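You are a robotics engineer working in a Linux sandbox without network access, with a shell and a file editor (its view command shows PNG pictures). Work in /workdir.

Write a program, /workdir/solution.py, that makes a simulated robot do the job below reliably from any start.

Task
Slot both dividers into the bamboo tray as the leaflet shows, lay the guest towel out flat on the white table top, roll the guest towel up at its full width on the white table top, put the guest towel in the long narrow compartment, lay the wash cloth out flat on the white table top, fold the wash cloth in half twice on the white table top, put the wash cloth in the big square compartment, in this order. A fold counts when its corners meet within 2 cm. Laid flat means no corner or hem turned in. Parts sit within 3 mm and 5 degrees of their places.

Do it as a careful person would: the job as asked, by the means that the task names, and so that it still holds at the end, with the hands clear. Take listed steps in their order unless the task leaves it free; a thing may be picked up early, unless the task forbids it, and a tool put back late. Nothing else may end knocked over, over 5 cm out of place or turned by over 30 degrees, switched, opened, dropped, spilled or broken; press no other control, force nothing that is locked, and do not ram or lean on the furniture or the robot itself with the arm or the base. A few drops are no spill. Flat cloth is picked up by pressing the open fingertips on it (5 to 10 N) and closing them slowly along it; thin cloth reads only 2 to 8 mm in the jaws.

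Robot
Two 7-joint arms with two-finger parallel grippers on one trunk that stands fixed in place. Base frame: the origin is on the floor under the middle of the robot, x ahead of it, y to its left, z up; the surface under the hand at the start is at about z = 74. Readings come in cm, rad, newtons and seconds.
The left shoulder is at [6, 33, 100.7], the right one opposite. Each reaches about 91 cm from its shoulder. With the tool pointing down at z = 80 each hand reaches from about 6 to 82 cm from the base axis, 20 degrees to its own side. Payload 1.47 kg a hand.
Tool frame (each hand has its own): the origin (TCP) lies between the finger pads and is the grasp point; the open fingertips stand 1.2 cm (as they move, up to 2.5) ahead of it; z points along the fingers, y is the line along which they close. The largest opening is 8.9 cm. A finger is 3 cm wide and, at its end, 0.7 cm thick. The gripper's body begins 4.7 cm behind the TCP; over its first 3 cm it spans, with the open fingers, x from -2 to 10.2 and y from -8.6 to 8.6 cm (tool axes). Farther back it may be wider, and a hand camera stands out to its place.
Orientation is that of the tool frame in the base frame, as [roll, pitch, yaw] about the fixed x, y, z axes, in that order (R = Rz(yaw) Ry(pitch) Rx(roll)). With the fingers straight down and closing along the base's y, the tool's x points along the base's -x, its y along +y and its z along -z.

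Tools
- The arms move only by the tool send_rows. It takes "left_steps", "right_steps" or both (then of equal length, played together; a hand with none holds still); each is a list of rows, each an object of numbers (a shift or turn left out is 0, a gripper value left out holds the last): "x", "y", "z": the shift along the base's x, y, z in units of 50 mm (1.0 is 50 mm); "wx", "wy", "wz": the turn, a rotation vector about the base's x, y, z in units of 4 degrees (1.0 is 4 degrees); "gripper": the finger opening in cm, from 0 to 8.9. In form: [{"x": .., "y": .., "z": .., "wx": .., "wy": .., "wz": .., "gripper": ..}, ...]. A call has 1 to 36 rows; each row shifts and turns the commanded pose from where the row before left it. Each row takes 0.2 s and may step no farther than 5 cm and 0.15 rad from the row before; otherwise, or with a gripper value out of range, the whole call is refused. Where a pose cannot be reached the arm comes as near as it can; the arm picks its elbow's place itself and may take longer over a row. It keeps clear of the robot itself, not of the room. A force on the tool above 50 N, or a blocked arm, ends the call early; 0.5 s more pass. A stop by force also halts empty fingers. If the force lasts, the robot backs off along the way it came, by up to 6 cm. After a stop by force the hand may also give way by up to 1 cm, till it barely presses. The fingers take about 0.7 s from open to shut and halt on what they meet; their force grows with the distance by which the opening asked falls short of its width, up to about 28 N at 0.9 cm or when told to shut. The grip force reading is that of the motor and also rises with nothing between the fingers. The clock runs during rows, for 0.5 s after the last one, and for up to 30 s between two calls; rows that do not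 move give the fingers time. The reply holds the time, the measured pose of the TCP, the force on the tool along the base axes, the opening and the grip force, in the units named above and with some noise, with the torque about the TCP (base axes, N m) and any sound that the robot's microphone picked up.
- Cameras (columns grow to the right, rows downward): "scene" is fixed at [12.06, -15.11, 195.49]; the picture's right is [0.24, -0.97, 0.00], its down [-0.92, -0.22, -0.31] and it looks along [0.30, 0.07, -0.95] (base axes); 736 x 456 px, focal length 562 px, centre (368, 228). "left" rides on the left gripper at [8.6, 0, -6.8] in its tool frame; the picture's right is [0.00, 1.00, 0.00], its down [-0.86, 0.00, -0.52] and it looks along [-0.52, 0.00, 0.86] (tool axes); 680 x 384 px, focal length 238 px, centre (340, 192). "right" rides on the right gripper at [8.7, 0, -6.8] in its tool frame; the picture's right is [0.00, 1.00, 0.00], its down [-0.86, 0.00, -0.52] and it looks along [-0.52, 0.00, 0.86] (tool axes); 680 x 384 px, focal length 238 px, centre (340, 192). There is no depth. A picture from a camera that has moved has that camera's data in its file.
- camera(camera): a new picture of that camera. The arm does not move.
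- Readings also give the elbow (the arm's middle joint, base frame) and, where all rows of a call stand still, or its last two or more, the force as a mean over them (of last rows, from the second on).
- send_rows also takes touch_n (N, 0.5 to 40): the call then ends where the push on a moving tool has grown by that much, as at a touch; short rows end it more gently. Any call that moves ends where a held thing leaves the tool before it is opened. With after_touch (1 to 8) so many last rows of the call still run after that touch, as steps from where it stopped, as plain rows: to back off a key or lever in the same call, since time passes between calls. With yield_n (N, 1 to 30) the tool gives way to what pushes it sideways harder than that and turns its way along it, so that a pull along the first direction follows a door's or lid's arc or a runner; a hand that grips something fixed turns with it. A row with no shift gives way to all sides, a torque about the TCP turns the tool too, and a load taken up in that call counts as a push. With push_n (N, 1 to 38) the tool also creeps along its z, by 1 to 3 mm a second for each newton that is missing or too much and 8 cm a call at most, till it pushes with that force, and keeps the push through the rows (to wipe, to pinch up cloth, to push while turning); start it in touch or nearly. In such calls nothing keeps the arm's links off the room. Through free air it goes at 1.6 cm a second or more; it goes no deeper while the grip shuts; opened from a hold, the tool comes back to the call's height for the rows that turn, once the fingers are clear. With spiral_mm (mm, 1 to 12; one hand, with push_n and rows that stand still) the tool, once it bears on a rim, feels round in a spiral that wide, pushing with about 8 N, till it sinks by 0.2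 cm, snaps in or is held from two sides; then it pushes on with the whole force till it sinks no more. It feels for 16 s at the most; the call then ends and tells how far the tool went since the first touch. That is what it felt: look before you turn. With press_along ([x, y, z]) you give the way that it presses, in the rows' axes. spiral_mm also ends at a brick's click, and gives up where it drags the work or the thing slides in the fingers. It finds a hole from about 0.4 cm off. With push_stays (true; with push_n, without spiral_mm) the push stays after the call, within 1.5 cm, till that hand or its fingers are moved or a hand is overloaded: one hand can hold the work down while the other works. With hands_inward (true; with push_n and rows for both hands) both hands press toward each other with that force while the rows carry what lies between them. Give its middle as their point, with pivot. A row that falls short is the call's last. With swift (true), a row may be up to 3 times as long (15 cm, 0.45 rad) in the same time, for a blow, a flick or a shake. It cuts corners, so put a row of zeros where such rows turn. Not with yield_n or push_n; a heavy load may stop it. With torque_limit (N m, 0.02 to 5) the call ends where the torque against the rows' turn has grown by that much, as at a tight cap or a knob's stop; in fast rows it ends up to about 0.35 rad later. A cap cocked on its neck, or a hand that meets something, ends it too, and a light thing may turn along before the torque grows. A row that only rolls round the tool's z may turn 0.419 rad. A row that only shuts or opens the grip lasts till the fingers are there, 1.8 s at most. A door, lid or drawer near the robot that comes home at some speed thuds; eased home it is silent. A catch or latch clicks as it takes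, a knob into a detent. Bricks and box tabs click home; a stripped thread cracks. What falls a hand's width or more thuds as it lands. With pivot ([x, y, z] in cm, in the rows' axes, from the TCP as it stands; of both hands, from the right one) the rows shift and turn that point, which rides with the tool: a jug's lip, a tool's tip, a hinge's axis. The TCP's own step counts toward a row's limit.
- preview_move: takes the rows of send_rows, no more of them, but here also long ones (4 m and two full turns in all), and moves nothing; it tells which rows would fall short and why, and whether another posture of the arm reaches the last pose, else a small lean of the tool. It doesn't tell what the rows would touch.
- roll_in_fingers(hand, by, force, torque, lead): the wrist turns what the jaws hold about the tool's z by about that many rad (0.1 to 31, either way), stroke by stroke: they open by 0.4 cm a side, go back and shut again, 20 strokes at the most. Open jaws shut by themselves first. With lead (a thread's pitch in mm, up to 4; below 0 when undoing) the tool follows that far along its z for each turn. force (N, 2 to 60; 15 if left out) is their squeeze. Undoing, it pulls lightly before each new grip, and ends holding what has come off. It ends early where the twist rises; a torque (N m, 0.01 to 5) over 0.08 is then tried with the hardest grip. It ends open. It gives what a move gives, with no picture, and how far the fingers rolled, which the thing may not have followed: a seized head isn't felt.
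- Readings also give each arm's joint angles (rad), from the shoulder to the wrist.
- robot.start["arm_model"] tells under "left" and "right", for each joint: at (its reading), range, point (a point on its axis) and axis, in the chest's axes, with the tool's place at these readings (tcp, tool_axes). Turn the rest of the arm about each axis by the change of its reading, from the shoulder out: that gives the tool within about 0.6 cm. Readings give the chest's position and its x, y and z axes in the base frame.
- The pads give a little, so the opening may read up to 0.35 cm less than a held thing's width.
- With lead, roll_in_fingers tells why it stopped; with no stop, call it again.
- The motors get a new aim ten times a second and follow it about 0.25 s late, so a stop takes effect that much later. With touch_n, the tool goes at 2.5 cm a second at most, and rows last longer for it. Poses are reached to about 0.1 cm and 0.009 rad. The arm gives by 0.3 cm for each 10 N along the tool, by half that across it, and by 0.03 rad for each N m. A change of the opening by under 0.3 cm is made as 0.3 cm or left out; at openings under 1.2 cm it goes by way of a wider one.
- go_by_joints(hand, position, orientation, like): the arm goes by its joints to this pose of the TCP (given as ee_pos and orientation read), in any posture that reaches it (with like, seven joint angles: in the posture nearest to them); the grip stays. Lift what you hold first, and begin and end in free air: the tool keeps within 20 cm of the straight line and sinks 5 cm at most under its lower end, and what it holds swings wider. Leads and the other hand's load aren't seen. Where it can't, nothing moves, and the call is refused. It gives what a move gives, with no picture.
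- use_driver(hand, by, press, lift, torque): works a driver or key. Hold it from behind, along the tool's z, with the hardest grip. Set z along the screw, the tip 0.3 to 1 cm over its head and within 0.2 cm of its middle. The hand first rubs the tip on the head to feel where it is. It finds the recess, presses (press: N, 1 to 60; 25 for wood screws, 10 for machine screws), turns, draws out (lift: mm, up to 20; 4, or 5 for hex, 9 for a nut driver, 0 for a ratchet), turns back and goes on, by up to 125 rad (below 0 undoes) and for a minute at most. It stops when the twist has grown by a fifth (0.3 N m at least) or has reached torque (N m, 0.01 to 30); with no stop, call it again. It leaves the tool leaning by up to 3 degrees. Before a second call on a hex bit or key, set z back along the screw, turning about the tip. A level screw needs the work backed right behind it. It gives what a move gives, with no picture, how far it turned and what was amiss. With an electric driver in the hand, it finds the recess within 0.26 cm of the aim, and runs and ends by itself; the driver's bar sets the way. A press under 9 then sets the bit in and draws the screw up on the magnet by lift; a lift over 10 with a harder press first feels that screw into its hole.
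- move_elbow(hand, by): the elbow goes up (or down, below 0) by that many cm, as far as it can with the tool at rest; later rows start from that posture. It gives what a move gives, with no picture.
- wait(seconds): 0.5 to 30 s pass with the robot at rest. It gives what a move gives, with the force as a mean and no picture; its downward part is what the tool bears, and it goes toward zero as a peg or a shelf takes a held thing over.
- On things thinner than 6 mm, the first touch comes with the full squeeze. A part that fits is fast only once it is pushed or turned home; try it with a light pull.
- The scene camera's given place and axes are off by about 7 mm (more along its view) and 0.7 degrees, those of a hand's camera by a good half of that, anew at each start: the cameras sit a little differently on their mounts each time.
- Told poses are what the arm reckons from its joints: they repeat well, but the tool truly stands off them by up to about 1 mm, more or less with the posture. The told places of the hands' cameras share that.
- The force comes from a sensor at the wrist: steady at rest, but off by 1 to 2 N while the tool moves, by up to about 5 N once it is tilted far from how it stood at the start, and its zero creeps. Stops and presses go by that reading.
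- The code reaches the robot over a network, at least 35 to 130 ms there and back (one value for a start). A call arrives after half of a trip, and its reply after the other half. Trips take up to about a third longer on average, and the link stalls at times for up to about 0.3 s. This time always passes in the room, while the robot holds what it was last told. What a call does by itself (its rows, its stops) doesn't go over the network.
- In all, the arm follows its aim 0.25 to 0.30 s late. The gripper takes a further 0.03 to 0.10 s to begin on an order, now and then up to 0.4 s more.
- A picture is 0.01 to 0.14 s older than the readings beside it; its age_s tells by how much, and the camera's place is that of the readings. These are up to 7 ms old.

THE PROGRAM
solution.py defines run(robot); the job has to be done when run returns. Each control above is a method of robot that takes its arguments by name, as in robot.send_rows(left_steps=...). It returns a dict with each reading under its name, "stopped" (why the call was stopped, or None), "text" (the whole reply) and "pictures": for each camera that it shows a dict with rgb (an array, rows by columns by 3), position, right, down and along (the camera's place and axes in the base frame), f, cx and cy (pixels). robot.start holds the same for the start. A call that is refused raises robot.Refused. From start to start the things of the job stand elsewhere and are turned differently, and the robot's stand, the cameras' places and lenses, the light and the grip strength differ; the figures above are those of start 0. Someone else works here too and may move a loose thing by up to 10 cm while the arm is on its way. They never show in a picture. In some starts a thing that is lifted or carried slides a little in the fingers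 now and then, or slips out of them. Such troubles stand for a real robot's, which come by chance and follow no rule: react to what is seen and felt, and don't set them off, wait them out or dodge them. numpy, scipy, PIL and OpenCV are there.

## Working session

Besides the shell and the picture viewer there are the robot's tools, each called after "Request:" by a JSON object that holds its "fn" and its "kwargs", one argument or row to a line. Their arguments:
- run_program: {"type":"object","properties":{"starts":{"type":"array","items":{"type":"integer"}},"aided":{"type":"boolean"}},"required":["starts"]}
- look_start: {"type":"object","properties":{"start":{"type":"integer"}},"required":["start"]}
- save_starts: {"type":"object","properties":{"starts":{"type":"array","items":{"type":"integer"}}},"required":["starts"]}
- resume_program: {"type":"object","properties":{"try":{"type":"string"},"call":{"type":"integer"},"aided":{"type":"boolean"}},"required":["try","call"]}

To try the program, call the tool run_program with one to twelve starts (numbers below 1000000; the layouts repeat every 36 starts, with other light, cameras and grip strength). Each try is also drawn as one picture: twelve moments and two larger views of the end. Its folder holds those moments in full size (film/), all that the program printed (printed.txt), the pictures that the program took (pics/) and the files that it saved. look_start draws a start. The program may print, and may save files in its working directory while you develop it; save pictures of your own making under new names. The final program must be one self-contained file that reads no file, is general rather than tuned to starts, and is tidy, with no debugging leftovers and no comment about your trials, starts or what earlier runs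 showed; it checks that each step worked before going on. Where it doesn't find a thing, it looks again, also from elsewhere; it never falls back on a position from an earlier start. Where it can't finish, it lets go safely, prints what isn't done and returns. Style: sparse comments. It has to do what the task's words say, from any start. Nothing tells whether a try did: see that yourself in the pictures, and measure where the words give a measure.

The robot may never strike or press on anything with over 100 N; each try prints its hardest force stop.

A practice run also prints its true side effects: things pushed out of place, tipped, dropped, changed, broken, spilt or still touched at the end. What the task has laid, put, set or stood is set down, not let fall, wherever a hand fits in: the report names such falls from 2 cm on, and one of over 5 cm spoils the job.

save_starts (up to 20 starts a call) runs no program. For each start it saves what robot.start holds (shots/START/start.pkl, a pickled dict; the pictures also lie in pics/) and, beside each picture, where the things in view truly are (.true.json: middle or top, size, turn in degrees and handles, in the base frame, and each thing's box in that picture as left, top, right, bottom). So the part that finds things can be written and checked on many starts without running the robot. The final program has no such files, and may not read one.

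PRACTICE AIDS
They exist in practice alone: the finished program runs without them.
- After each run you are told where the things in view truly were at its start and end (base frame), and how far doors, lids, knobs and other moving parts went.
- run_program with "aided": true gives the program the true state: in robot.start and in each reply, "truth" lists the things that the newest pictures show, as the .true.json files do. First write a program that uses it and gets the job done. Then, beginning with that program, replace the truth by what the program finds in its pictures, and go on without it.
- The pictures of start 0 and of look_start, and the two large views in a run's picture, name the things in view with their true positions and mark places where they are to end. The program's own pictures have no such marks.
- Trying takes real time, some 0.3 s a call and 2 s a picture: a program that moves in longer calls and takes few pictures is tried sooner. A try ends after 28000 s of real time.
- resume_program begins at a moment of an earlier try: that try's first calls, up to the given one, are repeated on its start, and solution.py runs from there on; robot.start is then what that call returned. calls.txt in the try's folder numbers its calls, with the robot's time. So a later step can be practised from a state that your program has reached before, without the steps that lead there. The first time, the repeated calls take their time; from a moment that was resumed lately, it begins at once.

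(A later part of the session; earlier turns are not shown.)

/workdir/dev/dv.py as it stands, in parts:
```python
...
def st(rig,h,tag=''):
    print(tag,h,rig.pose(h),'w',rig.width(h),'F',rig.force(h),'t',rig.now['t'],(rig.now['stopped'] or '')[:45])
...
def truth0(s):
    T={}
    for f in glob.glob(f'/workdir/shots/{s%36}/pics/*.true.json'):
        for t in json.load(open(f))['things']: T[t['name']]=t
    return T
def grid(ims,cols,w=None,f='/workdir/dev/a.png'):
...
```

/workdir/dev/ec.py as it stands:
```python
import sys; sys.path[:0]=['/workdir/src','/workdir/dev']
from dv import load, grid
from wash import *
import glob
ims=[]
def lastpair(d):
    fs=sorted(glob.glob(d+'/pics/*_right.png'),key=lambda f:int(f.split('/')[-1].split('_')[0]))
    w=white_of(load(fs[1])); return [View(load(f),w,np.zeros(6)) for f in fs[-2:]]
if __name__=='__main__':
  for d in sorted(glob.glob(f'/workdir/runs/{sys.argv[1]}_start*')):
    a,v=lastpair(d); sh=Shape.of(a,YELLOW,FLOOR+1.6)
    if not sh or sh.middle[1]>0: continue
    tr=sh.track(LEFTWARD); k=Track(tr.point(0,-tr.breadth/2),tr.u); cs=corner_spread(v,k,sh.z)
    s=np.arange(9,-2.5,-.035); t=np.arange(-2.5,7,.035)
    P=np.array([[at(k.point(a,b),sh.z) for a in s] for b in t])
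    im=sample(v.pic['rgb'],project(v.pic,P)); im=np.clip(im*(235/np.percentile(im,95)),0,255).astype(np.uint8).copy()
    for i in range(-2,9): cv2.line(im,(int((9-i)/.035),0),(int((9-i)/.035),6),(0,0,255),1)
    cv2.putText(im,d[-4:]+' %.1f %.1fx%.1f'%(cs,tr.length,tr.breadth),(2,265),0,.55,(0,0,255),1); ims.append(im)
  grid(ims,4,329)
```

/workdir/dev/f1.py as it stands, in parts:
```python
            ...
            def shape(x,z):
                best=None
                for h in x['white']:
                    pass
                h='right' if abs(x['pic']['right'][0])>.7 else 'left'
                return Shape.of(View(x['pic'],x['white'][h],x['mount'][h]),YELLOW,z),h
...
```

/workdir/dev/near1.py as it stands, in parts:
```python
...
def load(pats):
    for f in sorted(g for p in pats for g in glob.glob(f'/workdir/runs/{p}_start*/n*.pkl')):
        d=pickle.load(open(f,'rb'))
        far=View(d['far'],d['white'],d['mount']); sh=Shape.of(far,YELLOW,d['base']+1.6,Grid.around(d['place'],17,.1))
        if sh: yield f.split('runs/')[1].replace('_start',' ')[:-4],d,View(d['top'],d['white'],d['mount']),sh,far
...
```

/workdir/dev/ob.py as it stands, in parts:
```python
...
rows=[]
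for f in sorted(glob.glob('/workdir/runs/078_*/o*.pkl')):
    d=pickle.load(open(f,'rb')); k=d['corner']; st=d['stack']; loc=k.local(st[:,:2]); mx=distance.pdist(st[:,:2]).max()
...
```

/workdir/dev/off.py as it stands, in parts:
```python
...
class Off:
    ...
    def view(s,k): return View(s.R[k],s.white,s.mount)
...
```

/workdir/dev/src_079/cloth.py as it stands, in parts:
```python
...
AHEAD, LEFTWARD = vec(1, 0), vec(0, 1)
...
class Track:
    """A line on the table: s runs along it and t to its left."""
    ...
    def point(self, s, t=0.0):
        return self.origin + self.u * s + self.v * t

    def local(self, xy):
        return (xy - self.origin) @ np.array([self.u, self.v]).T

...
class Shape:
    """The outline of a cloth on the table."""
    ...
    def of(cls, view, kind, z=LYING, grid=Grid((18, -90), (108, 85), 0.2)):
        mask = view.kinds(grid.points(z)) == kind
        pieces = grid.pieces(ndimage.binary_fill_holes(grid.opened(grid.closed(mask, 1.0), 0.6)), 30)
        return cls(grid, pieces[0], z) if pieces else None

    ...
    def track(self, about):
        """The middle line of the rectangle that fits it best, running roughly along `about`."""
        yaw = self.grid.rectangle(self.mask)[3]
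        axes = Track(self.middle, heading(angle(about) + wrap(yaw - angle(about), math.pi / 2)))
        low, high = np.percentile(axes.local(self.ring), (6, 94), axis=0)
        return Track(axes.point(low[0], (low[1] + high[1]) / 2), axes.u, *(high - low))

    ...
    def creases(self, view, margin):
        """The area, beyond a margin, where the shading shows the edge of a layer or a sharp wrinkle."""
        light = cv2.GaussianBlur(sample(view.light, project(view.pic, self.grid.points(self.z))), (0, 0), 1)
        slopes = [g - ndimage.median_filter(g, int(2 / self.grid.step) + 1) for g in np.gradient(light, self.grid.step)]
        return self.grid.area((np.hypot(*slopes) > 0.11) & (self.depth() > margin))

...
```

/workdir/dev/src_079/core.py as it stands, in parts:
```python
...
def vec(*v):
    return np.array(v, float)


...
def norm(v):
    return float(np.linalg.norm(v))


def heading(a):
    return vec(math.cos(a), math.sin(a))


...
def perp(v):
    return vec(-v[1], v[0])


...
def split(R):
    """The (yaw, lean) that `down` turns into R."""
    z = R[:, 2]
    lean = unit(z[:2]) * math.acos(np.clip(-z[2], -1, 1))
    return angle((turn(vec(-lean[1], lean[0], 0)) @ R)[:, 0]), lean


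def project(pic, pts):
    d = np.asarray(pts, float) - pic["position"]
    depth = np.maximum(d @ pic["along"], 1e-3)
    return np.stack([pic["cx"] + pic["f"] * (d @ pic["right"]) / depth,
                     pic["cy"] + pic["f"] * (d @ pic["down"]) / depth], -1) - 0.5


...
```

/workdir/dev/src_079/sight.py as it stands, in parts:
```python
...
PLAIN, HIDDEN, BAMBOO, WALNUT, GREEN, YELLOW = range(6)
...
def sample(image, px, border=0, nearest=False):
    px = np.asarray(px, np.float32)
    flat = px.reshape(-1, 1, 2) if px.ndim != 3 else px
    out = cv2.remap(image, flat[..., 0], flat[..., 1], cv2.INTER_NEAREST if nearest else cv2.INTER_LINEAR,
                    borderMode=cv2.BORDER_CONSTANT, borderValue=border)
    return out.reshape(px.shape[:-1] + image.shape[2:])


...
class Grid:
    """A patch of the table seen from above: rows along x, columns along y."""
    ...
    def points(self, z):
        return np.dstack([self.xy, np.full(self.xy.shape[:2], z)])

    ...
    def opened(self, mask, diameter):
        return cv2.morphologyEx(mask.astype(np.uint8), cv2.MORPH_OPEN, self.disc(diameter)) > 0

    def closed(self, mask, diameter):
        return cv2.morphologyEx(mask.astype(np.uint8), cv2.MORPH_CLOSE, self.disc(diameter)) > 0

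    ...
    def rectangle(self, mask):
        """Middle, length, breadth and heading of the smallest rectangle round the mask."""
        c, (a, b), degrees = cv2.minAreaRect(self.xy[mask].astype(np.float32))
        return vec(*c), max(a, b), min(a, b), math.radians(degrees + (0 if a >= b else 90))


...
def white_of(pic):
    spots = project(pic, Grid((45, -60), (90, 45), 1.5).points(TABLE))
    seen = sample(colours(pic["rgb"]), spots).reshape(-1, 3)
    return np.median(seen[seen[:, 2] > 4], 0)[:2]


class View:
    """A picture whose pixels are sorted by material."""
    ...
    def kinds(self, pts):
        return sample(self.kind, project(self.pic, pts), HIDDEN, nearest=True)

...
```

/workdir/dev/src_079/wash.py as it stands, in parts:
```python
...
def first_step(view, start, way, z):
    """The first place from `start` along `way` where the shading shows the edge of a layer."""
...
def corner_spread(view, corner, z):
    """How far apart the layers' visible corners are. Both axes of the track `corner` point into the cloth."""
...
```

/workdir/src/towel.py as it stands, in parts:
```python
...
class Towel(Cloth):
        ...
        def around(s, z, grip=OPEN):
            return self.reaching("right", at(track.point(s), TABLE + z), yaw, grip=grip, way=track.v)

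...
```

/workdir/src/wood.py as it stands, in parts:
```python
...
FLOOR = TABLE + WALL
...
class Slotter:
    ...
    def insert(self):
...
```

View /workdir/dev/a.png

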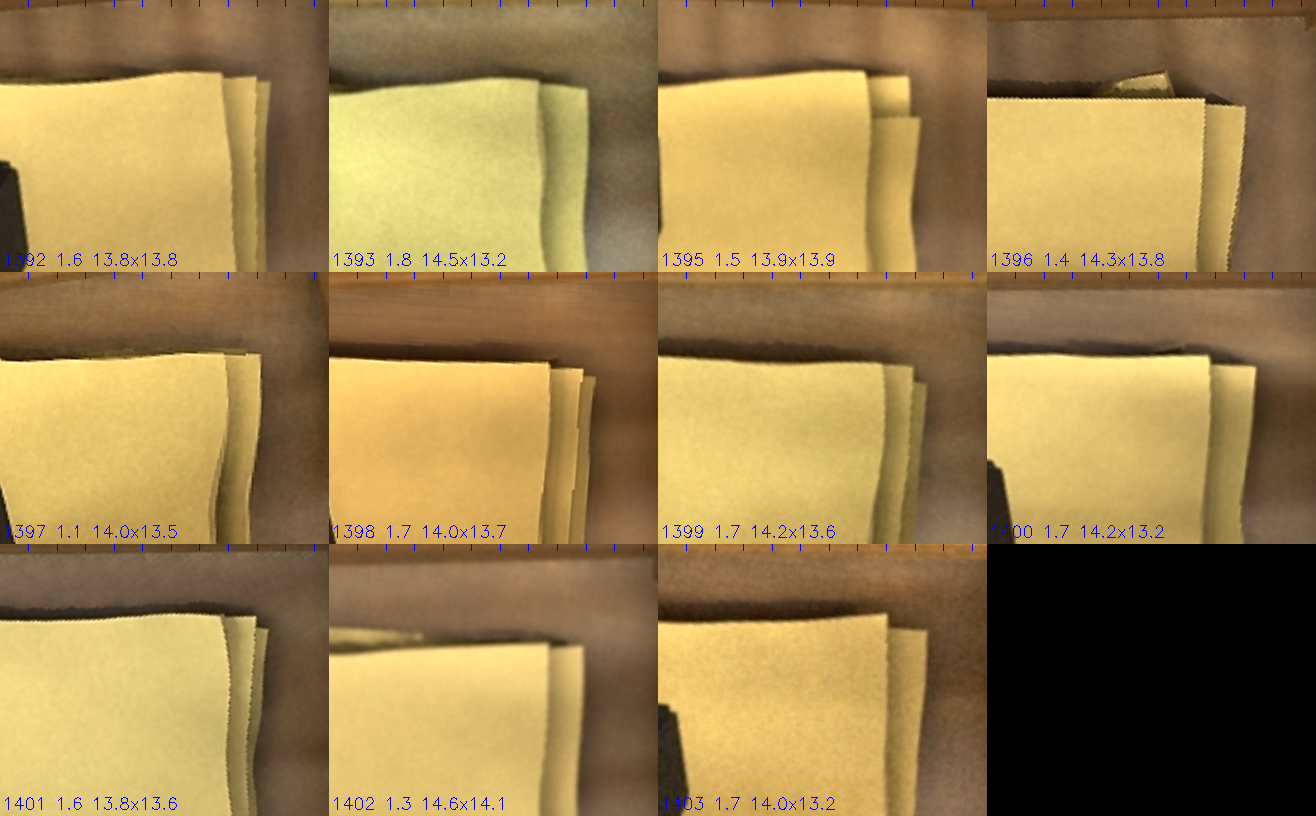

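```bash
cd /workdir; python3 - <<'E'
import sys; sys.path[:0]=['/workdir/src','/workdir/dev']
from wash import *
import glob,pickle
d=pickle.load(open(sorted(glob.glob('/workdir/runs/077_*/n*.pkl'))[0],'rb')); print(d.keys(), {k:type(v) for k,v in d.items()})
E
cat dev/near2.py | head -30; cat dev/clothlog.py | head -60
```

```text
dict_keys(['raw', 'pic', 'white', 'mount', 'corner', 'z', 'true']) {'raw': <class 'dict'>, 'pic': <class 'dict'>, 'white': <class 'dict'>, 'mount': <class 'dict'>, 'corner': <class 'cloth.Track'>, 'z': <class 'float'>, 'true': <class 'dict'>}
from near1 import *
THR=float(sys.argv[1])
def first_step(view,start,way,z):
    s=np.arange(-1,7,.05)
    lines=np.array([[at(start+way*k+perp(way)*j,z) for k in s] for j in np.linspace(-.3,.3,7)])
    slope=ndimage.gaussian_filter1d(sample(view.light,project(view.pic,lines)).mean(0),1,order=1)/.05
    step=np.abs(slope-ndimage.median_filter(slope,31,mode='nearest'))
    hits=s[(step>THR)&(step==ndimage.maximum_filter1d(step,9))&(s>0)]
    return start+way*hits.min(initial=7)
def spread(view,corner,z):
    grid=Grid.around(corner.origin,8,.05)
    mask=grid.pieces(grid.opened(grid.closed(view.kinds(grid.points(z))==YELLOW,.3),.3),5)[0]
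    loc=corner.local(grid.xy[mask]); loc=loc[(loc<4).all(1)]
    pts=[loc[(loc@heading(a)).argmin()] for a in (.42,.785,1.15)]
    s=t=4.0
    for _ in range(2):
        s=corner.local(first_step(view,corner.point(min(s+1.5,4),t),-corner.u,z))[0]+.8
        t=corner.local(first_step(view,corner.point(s,min(t+1.5,4)),-corner.v,z))[1]+.8
    return np.array(pts+[(s-.8,t-.8)])
rows=[]
for n,d,v,sh,far in load(['076']):
    m=distance.pdist(d['stack'][:,:2]).max()
    if m>5: continue
    tr=sh.track(LEFTWARD); c=Track(tr.point(0,-tr.breadth/2),tr.u); p=spread(v,c,d['base']+1.6); loc=c.local(d['stack'][:,:2])
    e=distance.pdist(p).max(); rows.append((e,m,n[6:],p[3]-loc[3],[np.linalg.norm(loc-q,axis=1).min() for q in p[:3]]))
for e,m,n,d,o in sorted(rows,key=lambda r:r[0]):
    if e<2.4 or m<2.2: print('%.2f %.2f'%(e,m),n,d,np.array(o))
from hooks import *
from wash import *
import cloth, os
from PIL import Image
START=int(os.getcwd().split('start')[-1]) if 'start' in os.getcwd() else 0
def T(c): return truth().get(c.name)
N=[0]
def label(c,xy):
    t=c.true
    if not t: return '?'
    d=[norm(vec(*k[:2])-xy) for k in t['own_corners']]; i=int(np.argmin(d))
    return f'{i}@{d[i]:.1f}' if d[i]<4 else '-'
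def draw(c,shape,extra=None):
    m=shape.middle; g=Grid(m-27,m+27,0.18)
    im=sample(c.view.pic['rgb'],project(c.view.pic,g.points(LYING))); im=np.clip(im*(200/max(np.percentile(im,85),1)),0,255).astype(np.uint8)[::-1,::-1].copy()
    def uv(p): q=g.cell(p[:2]); return (int(im.shape[1]-q[0]),int(im.shape[0]-q[1]))
    for k in shape.corners: cv2.circle(im,uv(k.xy),int(2+5*k.quality),(0,0,255),1)
    if c.true:
        for i,k in enumerate(c.true['own_corners']): cv2.putText(im,str(i),uv(vec(*k)),0,.5,(255,0,0),1); cv2.circle(im,uv(vec(*k)),2,(255,0,0),-1)
    for h,p in (extra or {}).items(): cv2.line(im,uv(p.xy-p.across*3),uv(p.xy+p.across*3),(255,0,255) if h=='left' else (0,255,255),2)
    cv2.putText(im,f'{N[0]} c{c.at_call} a{shape.area/c.size[0]/c.size[1]:.2f} o{c.true and c.true.get("lies_open")}',(3,14),0,.5,(0,0,0),2)
    Image.fromarray(im).save(f'v{N[0]:02d}{c.name[0]}.png')
_look=Cloth.look
def look(c,*a,**k):
    s=_look(c,*a,**k); c.true=T(c); c.shape=s; N[0]+=1; c.at_call=CALLS[0]; draw(c,s)
    pickle.dump(dict(pic=c.view.pic,true=c.true,white=c.b.white,kind=c.kind,front=c.b.front,lane=c.b.lane,mount=c.b.mount,near=c.b.near,left=c.b.left,tray=c.b.tray),open(f'v{N[0]:02d}.pkl','wb'))
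    t=s.track(AHEAD)
    log('look',N[0],c.name[0],f'a{s.area/c.size.prod():.2f}',c.true and c.true.get('lies_open'),f'o{t.origin.round(1)} {math.degrees(angle(t.u)):.0f}d {t.length:.1f}x{t.breadth:.1f} gap{max(s.gaps(t)):.1f}',c.true and c.true.get('top_z')); return s
Cloth.look=look
_pinch=Cloth.pinch
def pinch(c,p,y,*a,**k):
    draw(c,c.shape,p); r=_pinch(c,p,y,*a,**k); log('pinch',[(label(c,p[h].corner.xy) if p[h].corner else h[0],c.b.width(h),round(norm(c.b.pose(h)[4:6]),2)) for h in p]); return r
Cloth.pinch=pinch
W=lambda c,*a:(fmt(a),[c.b.width(h) for h in HANDS])
trace(Cloth,'pull_taut',W); trace(Cloth,'lay',W); trace(Bench,'find_lane',lambda b:fmt((b.near,b.left,b.front,b.lane)))
_holding=Cloth.holding
def holding(c,*h): r=_holding(c,*h); c.widths=[c.b.width(k) for k in h]; return r
Cloth.holding=holding
M=[0]
def profile(c,track,tag='',s=3.0):
    """side view of the roll's left end"""
    b=c.b; end=track.point(s,track.breadth/2); yaw=angle(track.v)
    b.rest('right')
    b.travel({'left':pose(at(end+track.v*5,85),yaw,-track.v*.3)},92); b.go({'left':pose(at(end+track.v*4.7,80.5),yaw,-track.v*.45)})
    pic=b.picture('left'); M[0]+=1; k=16
    S,Z=np.meshgrid(np.arange(-9,15,1/k),np.arange(82,73,-1/k)); P=np.dstack([end[0]+S*track.u[0],end[1]+S*track.u[1],Z])
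    im=sample(pic['rgb'],project(pic,P)); im=np.clip(im*(215/np.percentile(im,90)),0,255).astype(np.uint8)
    for x in range(0,24): cv2.line(im,(x*k,9*k-(10 if x%5==1 else 4)),(x*k,9*k),(255,0,0),1)
    cv2.putText(im,f'{M[0]} {tag}',(5,16),0,.5,(0,0,255),2); Image.fromarray(im).save(f'p{M[0]:02d}.png')
    b.go({'left':pose(at(end+track.v*5,88),yaw,-track.v*.3)})
def prepared(robot,lane=None):
    resume(robot); b=Bench(robot); RIG[0]=b
    from dv import truth0
    t=truth0(START); tb=t['white table top']['top']; b.near,b.left=tb[0]-35.2,tb[1]+70.3
    b.tray=Box.standing(TRAY,t['bamboo tray']['centre'],math.radians(t['bamboo tray']['yaw']))
    for h in HANDS:
        if b.now[h+'_grasp_force']>8: b.grip[h]=0.0
    if lane is not None: b.front,b.lane=max(b.near+3.5,37),lane
    return b
def calibrated(b,run):
```

```bash
cd /workdir; python3 dev/story.py 079 500 4000 1403
```

```text
(no output)
```

View /workdir/dev/a.png

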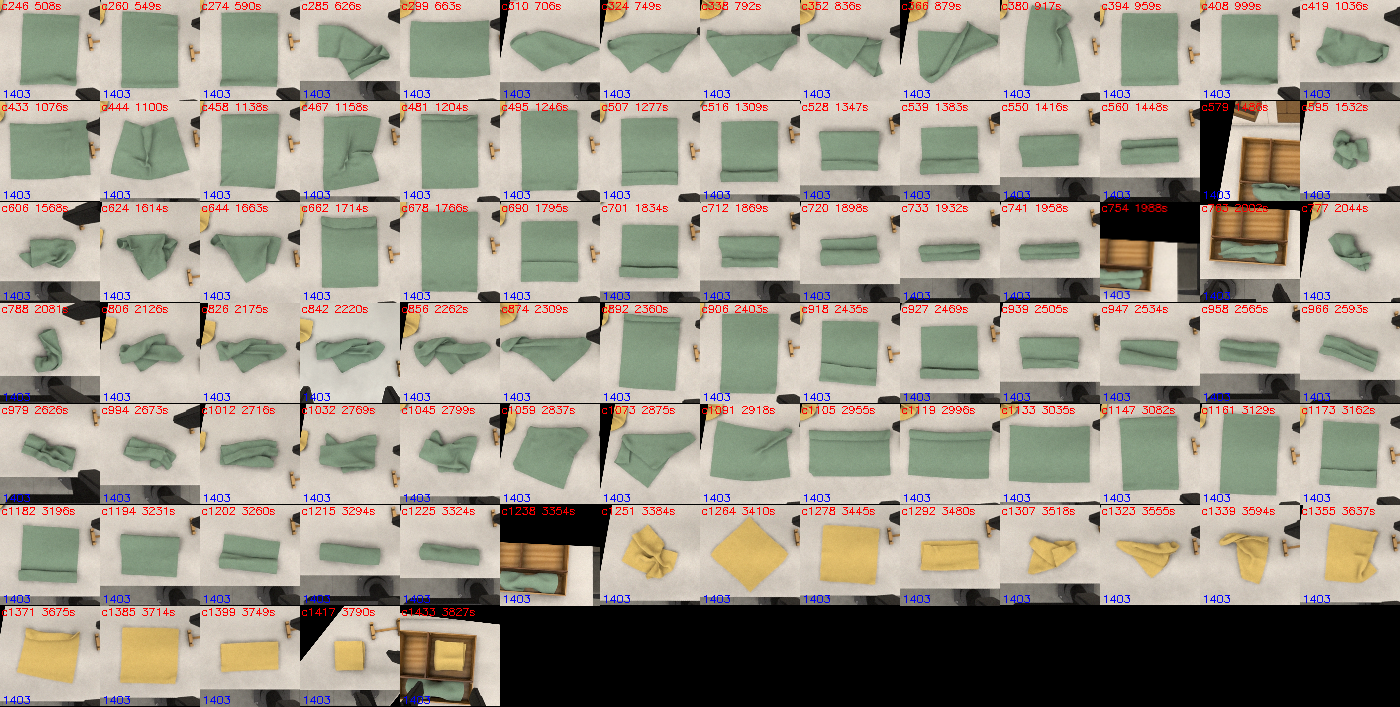

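```bash
cd /workdir; cat dev/rag.py; python3 dev/rag.py 079
```

```text
import sys; sys.path[:0]=['/workdir/src','/workdir/dev']
from dv import load, grid, truth0
from wash import *
import glob,json
ims=[]
for d in sorted(g for r in sys.argv[1:] for g in glob.glob(f'/workdir/runs/{r}_start*')):
    t=truth0(int(d.split('start')[-1]))['long narrow compartment']; c=vec(*t['top'][:2]); u=heading(math.radians(t['yaw']))
    fs=sorted(glob.glob(d+'/pics/*_right.json'),key=lambda f:int(f.split('/')[-1].split('_')[0])); white=white_of(load(fs[1][:-5]+'.png'))
    for f in fs:
        j=json.load(open(f)); p=vec(*j['position'])
        if abs(p[2]-106)<.4 and j['along'][2]<-.999 and norm(p[:2]-vec(*j['down'][:2])*6.4-c)<4:
            pic=load(f[:-5]+'.png'); v=View(pic,white,np.zeros(6)); sh=Shape.of(v,GREEN,FLOOR+3,Grid.around(c,22,.2))
            if not sh: continue
            light = cv2.GaussianBlur(sample(v.light, project(v.pic, sh.grid.points(sh.z))), (0, 0), 1)
            g=np.hypot(*[g - ndimage.median_filter(g, 11) for g in np.gradient(light, .2)]); a=[sh.grid.area((g>k)&(sh.depth()>1)) for k in (.11,.2,.3)]
            S,T=np.meshgrid(np.arange(-17,17,.14),np.arange(-7,6,.14)); P=np.dstack([c[0]+T*u[0]+S*u[1],c[1]+T*u[1]-S*u[0],S*0+77.5])
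            im=sample(pic['rgb'],project(pic,P)); im=np.clip(im*(215/np.percentile(im,92)),0,255).astype(np.uint8); cv2.putText(im,d[-4:]+' %.0f %.0f %.0f L%.1f'%(*a,sh.track(perp(u)).length),(3,12),0,.45,(255,0,0),1); ims.append((a[1],im))
grid([i for _,i in sorted(ims,key=lambda r:r[0])],5,243)Traceback (most recent call last):
  File "/workdir/dev/rag.py", line 7, in <module>
    t=truth0(int(d.split('start')[-1]))['long narrow compartment']; c=vec(*t['top'][:2]); u=heading(math.radians(t['yaw']))
      ~~~~~~~~~~~~~~~~~~~~~~~~~~~~~~~~~^^^^^^^^^^^^^^^^^^^^^^^^^^^
KeyError: 'long narrow compartment'
```

View /workdir/dev/a.png

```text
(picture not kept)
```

```bash
cd /workdir; cat > dev/rag.py <<'E'
import sys; sys.path[:0]=['/workdir/src','/workdir/dev']
from dv import load, grid, truth0
from wash import *
import glob,json
ims=[]
for d in sorted(g for r in sys.argv[1:] for g in glob.glob(f'/workdir/runs/{r}_start*')):
    fs=sorted(glob.glob(d+'/pics/*_right.json'),key=lambda f:int(f.split('/')[-1].split('_')[0])); white=white_of(load(fs[1][:-5]+'.png'))
    for f in fs:
        j=json.load(open(f)); p=vec(*j['position']); c=p[:2]-vec(*j['down'][:2])*6.4
        if abs(p[2]-106)<.4 and j['along'][2]<-.999:
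            pic=load(f[:-5]+'.png'); v=View(pic,white,np.zeros(6)); sh=Shape.of(v,GREEN,FLOOR+3,Grid.around(c,22,.2))
            if not sh or norm(sh.middle-c)>5: continue
            u=perp(heading(sh.grid.rectangle(sh.mask)[3])); u=u*np.sign(u[0])
            S,T=np.meshgrid(np.arange(-17,17,.12),np.arange(-7,7,.12)); P=np.dstack([c[0]+T*u[0]+S*u[1],c[1]+T*u[1]-S*u[0],S*0+77.5])
            im=sample(pic['rgb'],project(pic,P)); im=np.clip(im*(215/np.percentile(im,92)),0,255).astype(np.uint8); cv2.putText(im,d[-4:]+' %.0f L%.1f'%(sh.creases(v,1),sh.track(perp(u)).length),(3,12),0,.45,(255,0,0),1); ims.append(im)
grid(ims,4,284)
E
python3 dev/rag.py 079
```

```text
(no output)
```

View /workdir/dev/a.png

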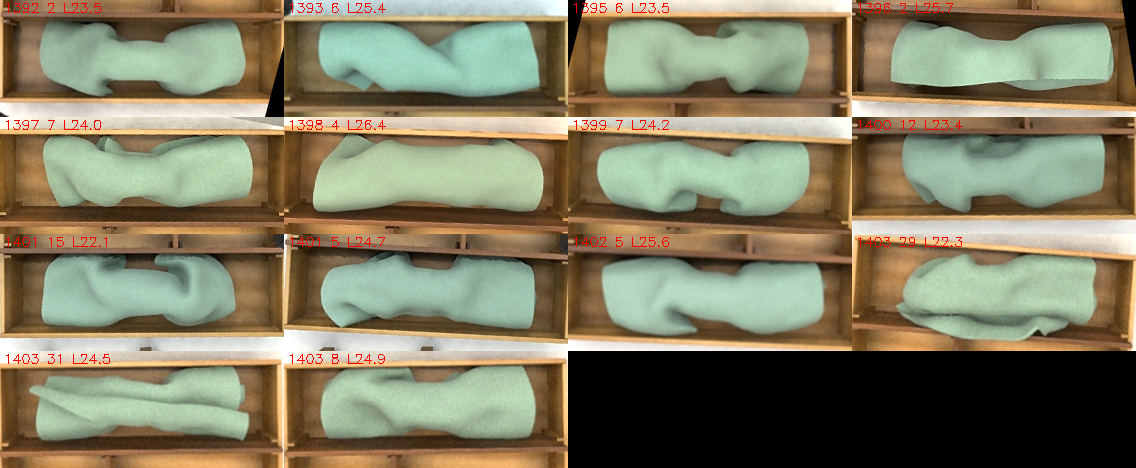

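```bash
cd /workdir; cat > dev/st.py <<'E'
import sys; sys.path[:0]=['/workdir/src','/workdir/dev']
from dv import load, grid
from wash import *
from ec import lastpair
import glob,pickle,os
def data():
    if os.path.exists('/tmp/st.pkl'): return pickle.load(open('/tmp/st.pkl','rb'))
    out=[]
    for f in sorted(glob.glob('/workdir/runs/077_*/n*.pkl')):
        d=pickle.load(open(f,'rb'))
        if not d['true']: continue
        c=np.array(d['true']['own_corners']); loc=d['corner'].local(c[:,:2]); c=c[(np.abs(loc)<8).all(1)]
        if len(c)<2: continue
        h='right' if 'right' in d['white'] and d['pic']['position'][1]<d['corner'].origin[1]+5 else 'left'
        v=View(d['pic'],d['white']['right'] if len(c)==4 or d['corner'].u[1]>.5 else d['white']['left'],np.zeros(6))
        out.append((f[-12:-4]+'/%d'%len(c),[v],d['corner'],d['z'],c[np.argsort(c[:,2])]))
    for f in sorted(glob.glob('/workdir/runs/078_*/o*.pkl')):
        d=pickle.load(open(f,'rb')); out.append((f[-12:-4],[View(p,d['white'],d['mount']) for p in d['views']],d['corner'],d['base']+1.6,d['stack']))
    M={1392:1.8,1393:1.7,1395:2.5,1396:3.1,1397:1.2,1398:1.7,1399:1.8,1400:2.6,1401:1.7,1402:1.1,1403:1.6}
    for s,m in M.items():
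        a,v=lastpair(f'/workdir/runs/079_start{s}'); sh=Shape.of(a,YELLOW,FLOOR+1.6); tr=sh.track(LEFTWARD); k=Track(tr.point(0,-tr.breadth/2),tr.u)
        out.append((str(s),[v],k,sh.z,m))
    out=[o for o in out if corner_spread(o[1][0],o[2],o[3])<2.3]
    pickle.dump(out,open('/tmp/st.pkl','wb')); return out
def patch(v,k,z,step=.05):
    s=np.arange(-2,6,step); xy=k.origin+s[:,None,None]*k.u+s[None,:,None]*k.v
    return s,np.dstack([xy,np.full(xy.shape[:2],z)])
def steps(v,k,z,least=.14):
    s,P=patch(v,k,z); m=ndimage.binary_opening(v.kinds(P)==YELLOW,np.ones((2,6))); m2=ndimage.binary_opening(v.kinds(P)==YELLOW,np.ones((6,2))); out=[]
    for mask,flip in ((m2,1),(m,-1)):
        mask=mask if flip>0 else mask.T
        edge=ndimage.median_filter(np.where(mask.any(1),s[mask.argmax(1)],6),5)
        before=ndimage.minimum_filter1d(edge,12,origin=5); after=ndimage.maximum_filter1d(edge,6,origin=-3)
        drop=np.roll(before,2)-np.roll(after,-2); drop[:14]=0; drop[s>4.6]=0
        for i in np.flatnonzero((drop>least)&(drop==ndimage.maximum_filter1d(drop,11))):
            p=(s[i],edge[i+4])[::flip]
            if max(p)<4.6: out.append(p)
    return out
if __name__=='__main__':
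  ims=[]
  for n,vs,k,z,tr in data():
    mx=tr if np.isscalar(tr) else distance.pdist(tr[:,:2]).max(); v=vs[0]; cs=corner_spread(v,k,z)
    grid_=Grid.around(k.origin,8,.05); cloth=k.local(grid_.xy[grid_.opened(grid_.closed(v.kinds(grid_.points(z))==YELLOW,.3),.5)]); cloth=cloth[(cloth<4).all(1)]
    s=t=3.2
    for _ in range(2):
        s=k.local(first_step(v,k.point(min(s+2.3,4),t+.8),-k.u,z))[0]; t=k.local(first_step(v,k.point(s+.8,min(t+2.3,4)),-k.v,z))[1]
    old=[(s,t)]+[cloth[(cloth@heading(a)).argmin()] for a in (.42,.79,1.15)]; new=steps(v,k,z)
    e=distance.pdist(old+new).max()
    if cs<1.95 and (e>cs+.12 or mx>2.0):
        print(n,'true %.1f old %.2f new %.2f'%(mx,cs,e))
        S,P=patch(v,k,z,.035); im=sample(v.pic['rgb'],project(v.pic,P)); im=np.clip(im*(235/np.percentile(im,95)),0,255).astype(np.uint8)
        ed=cv2.Canny((v.kinds(P)==YELLOW).astype(np.uint8)*255,50,100)>0; im[ed]=(im[ed]*.5+vec(0,127,127)).astype(np.uint8); im=im.transpose(1,0,2)[:,::-1].copy()
        uv=lambda p:(int((6-p[0])/.035),int((p[1]+2)/.035))
        for p in new: cv2.circle(im,uv(p),5,(255,0,255),1)
        for p in old: cv2.circle(im,uv(p),3,(0,0,255),1)
        if not np.isscalar(tr):
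            for c in tr: cv2.circle(im,uv(k.local(c[:2])),2,(255,0,0),-1)
        cv2.putText(im,n+' %.1f %.1f>%.1f'%(mx,cs,e),(2,222),0,.42,(0,0,255),1); ims.append(im)
  print(len(data())); grid(ims,6,229)
E
rm -f /tmp/st.pkl; time python3 dev/st.py
```

```text
1356/n02/2 true 1.3 old 1.05 new 1.24
1357/n02/2 true 0.8 old 0.92 new 1.14
1358/n01/2 true 1.0 old 0.28 new 0.99
1358/n03/2 true 1.0 old 0.39 new 1.96
1358/n04/2 true 1.6 old 1.66 new 4.03
1359/n01/2 true 1.1 old 0.21 new 1.40
1359/n02/2 true 1.0 old 1.31 new 2.50
1359/n03/4 true 1.5 old 1.53 new 1.85
1359/n05/4 true 1.8 old 1.53 new 1.65
1360/n01/2 true 1.1 old 0.16 new 0.31
1360/n02/2 true 1.3 old 0.98 new 1.13
1360/n05/2 true 1.1 old 0.21 new 1.24
1360/n06/2 true 1.4 old 1.43 new 1.65
1360/n09/4 true 2.3 old 1.51 new 2.09
1361/n01/2 true 0.7 old 0.14 new 0.72
1361/n02/2 true 0.6 old 0.55 new 0.73
1361/n03/4 true 1.9 old 1.88 new 2.03
1362/n01/2 true 1.7 old 0.29 new 1.65
1364/n03/2 true 0.9 old 0.32 new 1.28
1364/n07/4 true 2.4 old 1.62 new 2.27
1365/n01/2 true 0.7 old 0.19 new 1.39
1365/n05/2 true 0.7 old 0.39 new 1.03
1365/n07/4 true 1.4 old 1.44 new 2.66
1366/n01/2 true 0.8 old 0.25 new 0.38
1366/n02/2 true 1.3 old 1.28 new 1.42
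1367/n01/2 true 1.3 old 0.39 new 1.51
1367/n04/2 true 0.3 old 0.42 new 2.96
1380/o02 true 1.6 old 1.68 new 1.81
1381/o02 true 1.7 old 1.71 new 1.87
1381/o03 true 4.1 old 1.63 new 1.81
1383/o03 true 1.6 old 1.19 new 1.59
1384/o02 true 1.1 old 0.74 new 0.90
1385/o03 true 2.3 old 1.59 new 1.71
1387/o05 true 1.6 old 1.54 new 2.90
1388/o02 true 2.0 old 1.91 new 1.98
1390/o02 true 2.2 old 1.81 new 1.99
1393 true 1.7 old 1.82 new 2.11
1395 true 2.5 old 1.46 new 2.52
1396 true 3.1 old 1.44 new 3.00
1397 true 1.2 old 1.10 new 1.31
1400 true 2.6 old 1.73 new 1.74
88
real	0m10.962s
user	0m9.042s
sys	0m2.195s
```

View /workdir/dev/a.png

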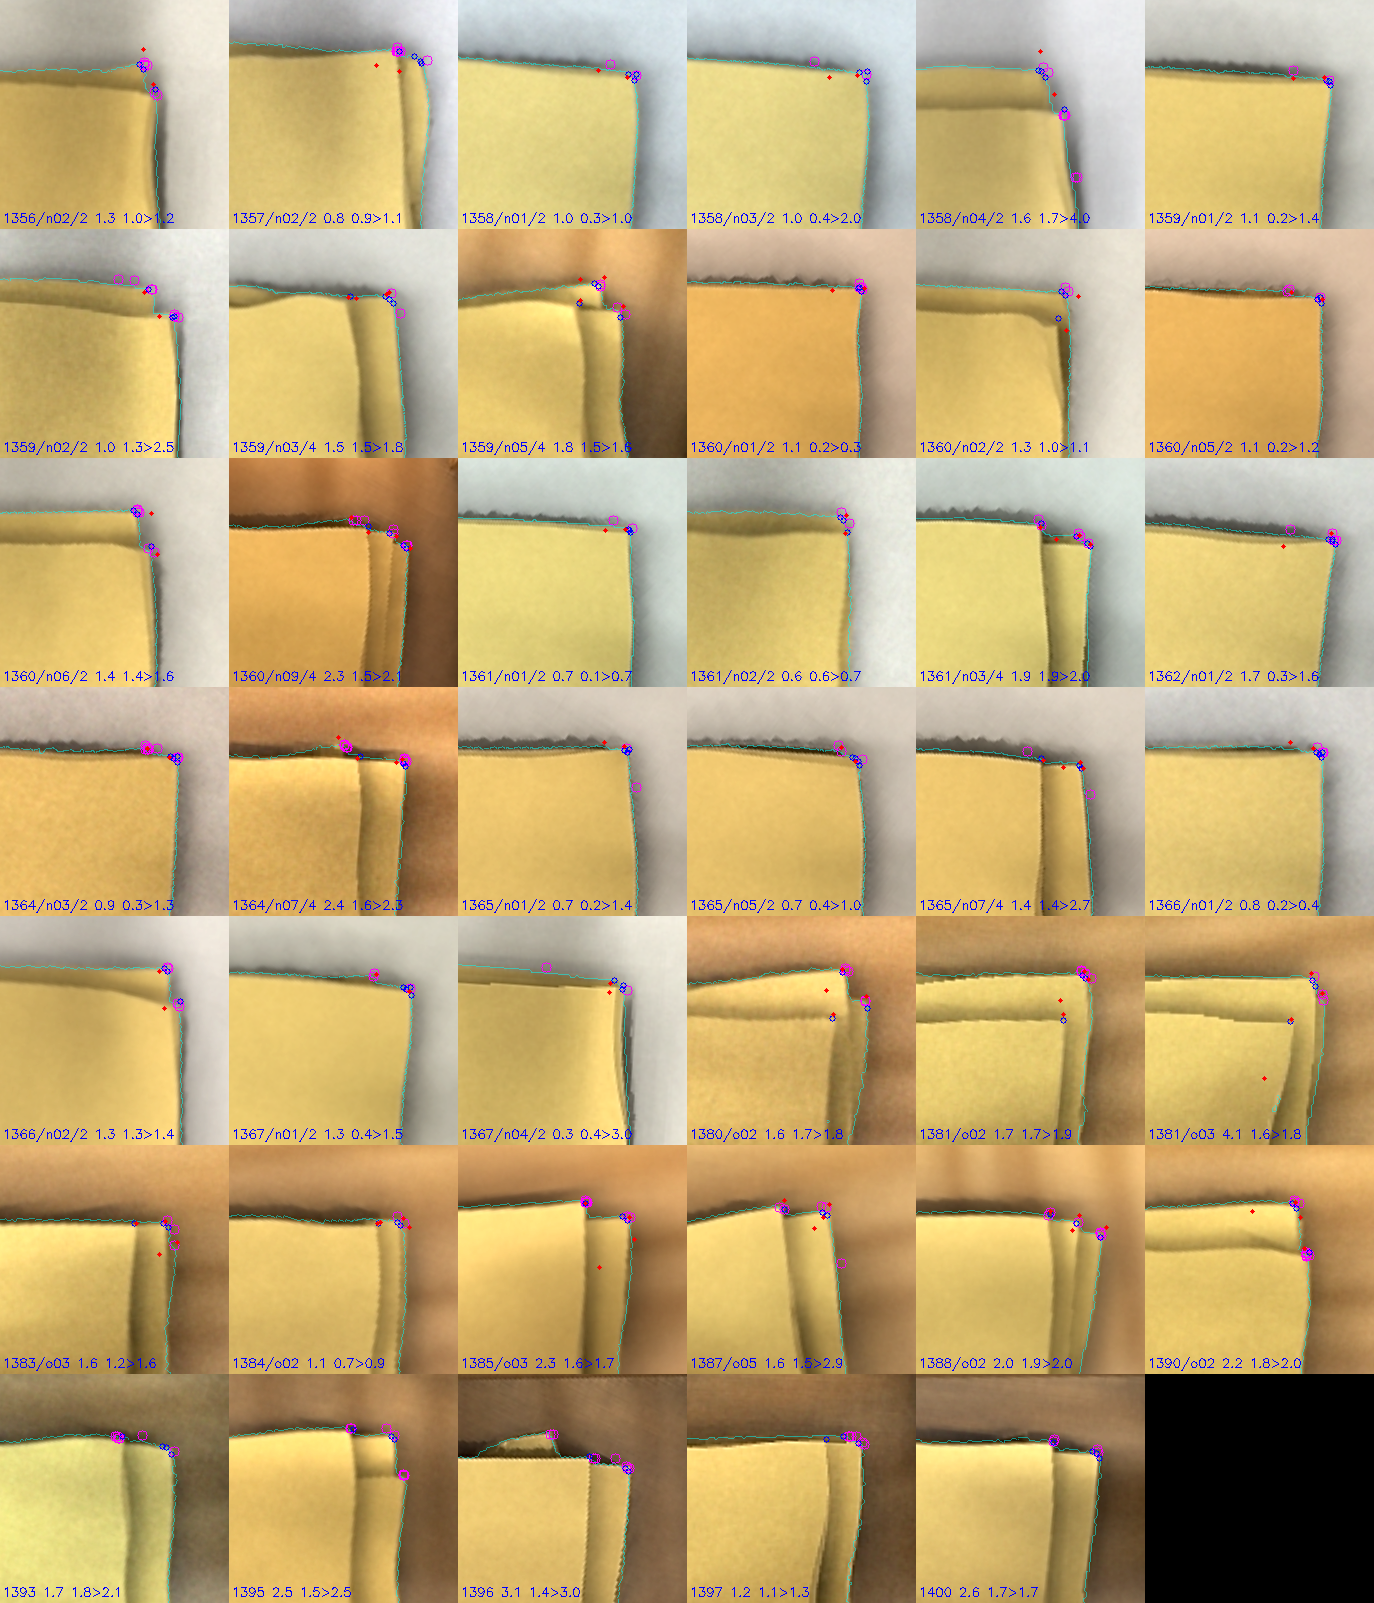

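```bash
cd /workdir; cat > dev/st2.py <<'E'
from st import *
def steps(view,corner,z,least):
    s=np.arange(-2,5.5,.05); xy=corner.origin+s[:,None,None]*corner.u+s[:,None]*corner.v
    cloth=view.kinds(np.insert(xy,2,z,-1))==YELLOW; found=[]
    for mask,order in ((cloth,1),(cloth.T,-1)):
        mask=ndimage.binary_opening(mask,np.ones((6,2)))
        edge=ndimage.median_filter(np.where(mask.any(1),s[mask.argmax(1)],6),5)
        level=ndimage.uniform_filter1d(edge,5); drop=np.roll(level,4)-np.roll(level,-4)
        drop-=np.maximum(ndimage.median_filter(drop,41),0)
        found+=[(s[i],edge[i+4],drop[i],order) for i in np.flatnonzero((drop>least)&(drop==ndimage.maximum_filter1d(drop,11))&(np.abs(s-1.5)<3)) if edge[i+4]<4]
    return found
for n,vs,k,z,tr in data():
    mx=tr if np.isscalar(tr) else distance.pdist(tr[:,:2]).max(); v=vs[0]; cs=corner_spread(v,k,z)
    if cs>1.9: continue
    grid_=Grid.around(k.origin,8,.05); cloth=k.local(grid_.xy[grid_.opened(grid_.closed(v.kinds(grid_.points(z))==YELLOW,.3),.5)]); cloth=cloth[(cloth<4).all(1)]
    s=t=3.2
    for _ in range(2):
        s=k.local(first_step(v,k.point(min(s+2.3,4),t+.8),-k.u,z))[0]; t=k.local(first_step(v,k.point(s+.8,min(t+2.3,4)),-k.v,z))[1]
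    old=np.array([(s,t)]+[cloth[(cloth@heading(a)).argmin()] for a in (.42,.79,1.15)])
    res=[]
    for i,w in enumerate(vs):
        for a,b,d,o in steps(w,k,z,.1):
            if i==1 and o<0 or i==2 and o>0: continue
            p=vec(a,b)[::o]; e=np.linalg.norm(old-p,axis=1).max()
            if e>1.95: res.append('v%d o%d e%.1f d%.2f'%(i,o,e,d))
    if res or mx>2.0: print(n,'true %.1f old %.2f'%(mx,cs),res)
E
cd dev; python3 st2.py
```

```text
1358/n04/2 true 1.6 old 1.66 ['v0 o1 e2.7 d1.40']
1360/n01/2 true 1.1 old 0.16 ['v0 o1 e2.0 d0.10']
1360/n09/4 true 2.3 old 1.51 []
1361/n03/4 true 1.9 old 1.88 ['v0 o-1 e2.0 d3.28']
1364/n07/4 true 2.4 old 1.62 ['v0 o1 e2.1 d0.25', 'v0 o-1 e2.3 d3.34']
1381/o02 true 1.7 old 1.71 ['v0 o-1 e4.3 d0.14', 'v1 o1 e3.6 d0.25', 'v1 o1 e3.6 d0.25']
1381/o03 true 4.1 old 1.63 ['v1 o1 e2.6 d0.15', 'v1 o1 e2.6 d0.15', 'v1 o1 e2.7 d0.15', 'v1 o1 e2.7 d0.15', 'v1 o1 e4.2 d0.10', 'v1 o1 e4.2 d0.10', 'v1 o1 e4.3 d0.10', 'v1 o1 e4.3 d0.10']
1383/o02 true 1.6 old 1.61 ['v1 o1 e2.2 d0.14', 'v1 o1 e2.2 d0.14', 'v1 o1 e3.5 d0.25', 'v1 o1 e3.5 d0.25']
1383/o03 true 1.6 old 1.19 ['v1 o1 e3.5 d0.11']
1384/o02 true 1.1 old 0.74 ['v0 o1 e3.6 d0.10', 'v0 o1 e3.7 d0.10', 'v1 o1 e4.3 d0.11']
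1385/o03 true 2.3 old 1.59 []
1386/o02 true 1.6 old 1.68 ['v2 o-1 e3.5 d0.10']
1387/o05 true 1.6 old 1.54 ['v0 o1 e2.1 d4.02', 'v1 o1 e2.3 d3.99', 'v2 o-1 e4.3 d0.27']
1390/o02 true 2.2 old 1.81 ['v1 o1 e2.3 d0.17', 'v2 o-1 e3.2 d0.25', 'v2 o-1 e3.3 d0.25', 'v2 o-1 e3.3 d0.25']
1390/o03 true 1.7 old 1.52 ['v1 o1 e3.0 d0.20', 'v1 o1 e3.0 d0.20']
1390/o06 true 1.9 old 1.84 ['v1 o1 e4.2 d0.52']
1391/o06 true 1.7 old 1.63 ['v1 o1 e3.1 d0.29', 'v1 o1 e4.2 d0.35', 'v1 o1 e4.3 d0.35', 'v1 o1 e4.3 d0.35']
1393 true 1.7 old 1.82 ['v0 o1 e2.1 d0.16']
1395 true 2.5 old 1.46 ['v0 o1 e2.4 d4.49', 'v0 o-1 e2.4 d0.25', 'v0 o-1 e2.4 d0.25']
1396 true 3.1 old 1.44 ['v0 o1 e2.9 d0.69', 'v0 o-1 e3.2 d2.98']
1400 true 2.6 old 1.73 []
```

```bash
cd /workdir; sed -n 296,330p runs/079_start1394/calls.txt | cut -c1-220; cat runs/079_start1394/printed.txt; for s in 1392 1393 1395 1396 1397 1398 1399 1400 1401 1402 1403; do tail -1 runs/079_start$s/calls.txt | cut -c1-60; done; grep -c go_by_joints runs/079_*/calls.txt; grep -c move_elbow runs/079_*/calls.txt
```

```text
296 677.9 s send_rows
297 677.9 s camera
298 684.5 s send_rows
299 687.4 s send_rows
300 690.3 s send_rows
301 693.2 s send_rows
302 696.3 s send_rows
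303 697.9 s send_rows
304 700.2 s send_rows
305 706.2 s send_rows
306 707.4 s send_rows
307 708.2 s send_rows
308 708.2 s camera
309 714.8 s send_rows
310 718.8 s send_rows
311 720.1 s send_rows
312 723.1 s send_rows
313 725.4 s send_rows
314 726.3 s send_rows
315 727.1 s move_elbow
316 729.9 s send_rows
317 730.8 s send_rows
318 731.6 s move_elbow
319 734.2 s send_rows
320 735.2 s send_rows
321 736.1 s move_elbow
322 738.7 s send_rows
323 740.0 s send_rows
324 740.9 s move_elbow
325 744.4 s send_rows
326 754.5 s send_rows
327 757.5 s send_rows
328 762.5 s send_rows
Stopped: the left arm is stuck. Not done: laying out, rolling and stowing the guest towel; laying out, folding and stowing the wash cloth
960 2405.9 s send_rows
532 1235.9 s send_rows
417 903.3 s send_rows
528 1232.1 s send_rows
351 745.5 s send_rows
897 2141.8 s send_rows
392 912.2 s send_rows
551 1332.2 s send_rows
603 1420.6 s send_rows
436 908.3 s send_rows
1438 3835.1 s send_rows
runs/079_start1392/calls.txt:9
runs/079_start1393/calls.txt:4
runs/079_start1394/calls.txt:2
runs/079_start1395/calls.txt:6
runs/079_start1396/calls.txt:7
runs/079_start1397/calls.txt:5
runs/079_start1398/calls.txt:10
runs/079_start1399/calls.txt:4
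runs/079_start1400/calls.txt:5
runs/079_start1401/calls.txt:6
runs/079_start1402/calls.txt:5
runs/079_start1403/calls.txt:17
runs/079_start1392/calls.txt:0
runs/079_start1393/calls.txt:0
runs/079_start1394/calls.txt:4
runs/079_start1395/calls.txt:0
runs/079_start1396/calls.txt:0
runs/079_start1397/calls.txt:0
runs/079_start1398/calls.txt:0
runs/079_start1399/calls.txt:0
runs/079_start1400/calls.txt:0
runs/079_start1401/calls.txt:0
runs/079_start1402/calls.txt:0
runs/079_start1403/calls.txt:0
```

```bash
cd /workdir; ls runs/079_start1394/film; python3 - <<'E'
from PIL import Image
import glob
fs=sorted(glob.glob('/workdir/runs/079_start1394/film/*'))
print([(f.split('/')[-1],Image.open(f).size) for f in fs][-5:])
E
python3 dev/story.py 079 300 2500 1392 1398
```

```text
00_0s.png
01_28s.png
02_68s.png
03_90s.png
04_134s.png
05_170s.png
06_245s.png
07_306s.png
08_435s.png
09_548s.png
10_723s.png
11_762s.png
[('07_306s.png', (640, 400)), ('08_435s.png', (640, 400)), ('09_548s.png', (640, 400)), ('10_723s.png', (640, 400)), ('11_762s.png', (640, 400))]
```

View /workdir/dev/a.png

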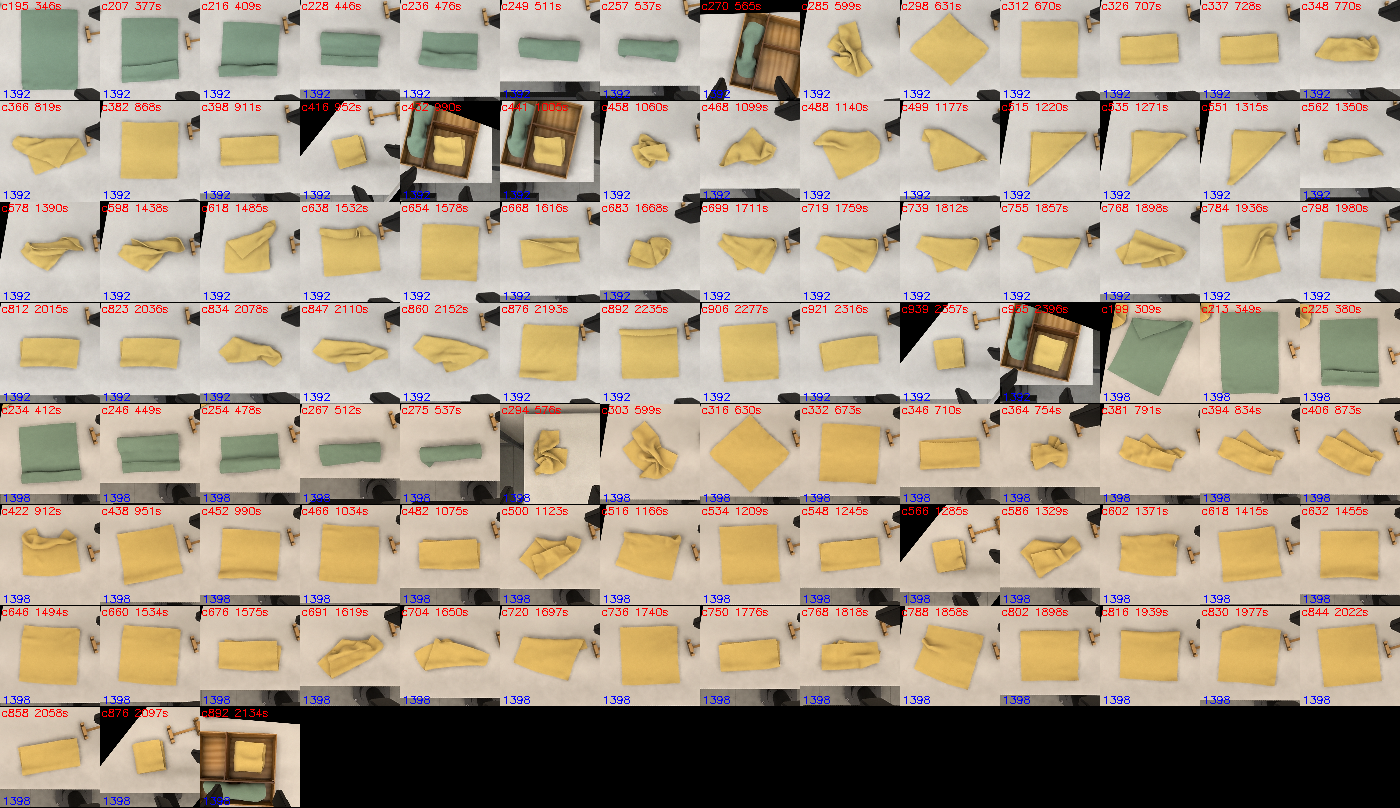

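```bash
cd /workdir; python3 - <<'E'
import sys; sys.path[:0]=['/workdir/src','/workdir/dev']
from dv import *
import glob
d='/workdir/runs/079_start1394'
fs=sorted(glob.glob(d+'/pics/*t.png'),key=lambda f:int(f.split('/')[-1].split('_')[0]))[-3:]
ims=[np.array(Image.open(d+'/film/10_723s.png').convert('RGB'))]+[load(f)['rgb'] for f in fs]
for f in fs: p=load(f); print(f[-20:],p['position'])
grid(ims,2,660)
E
python3 - <<'E'
import sys; sys.path[:0]=['/workdir/src','/workdir/dev']
from dv import *
t=truth0(1394); print({k:(v.get('top') or v.get('centre')) for k,v in t.items()})
E
```

```text
4/pics/336_right.png [ 42.88  18.25 120.  ]
4/pics/344_right.png [ 43.04  18.52 119.94]
4/pics/356_right.png [ 40.55  18.52 119.98]
{'bamboo tray': [58.8, -41.8, 76.2], 'long divider': [85.6, 0.7, 76.5], 'short divider': [68.0, 0.3, 76.9], 'guest towel': [47.7, 35.3, 76.2], 'white table top': [69.0, 0.0, 74.0], 'long narrow compartment': [48.8, -40.8, 74.6], 'wash cloth': [75.1, 29.0, 76.1], 'big square compartment': [63.2, -48.8, 74.6], 'divider rack': [70.0, -1.4, 74.9]}
```

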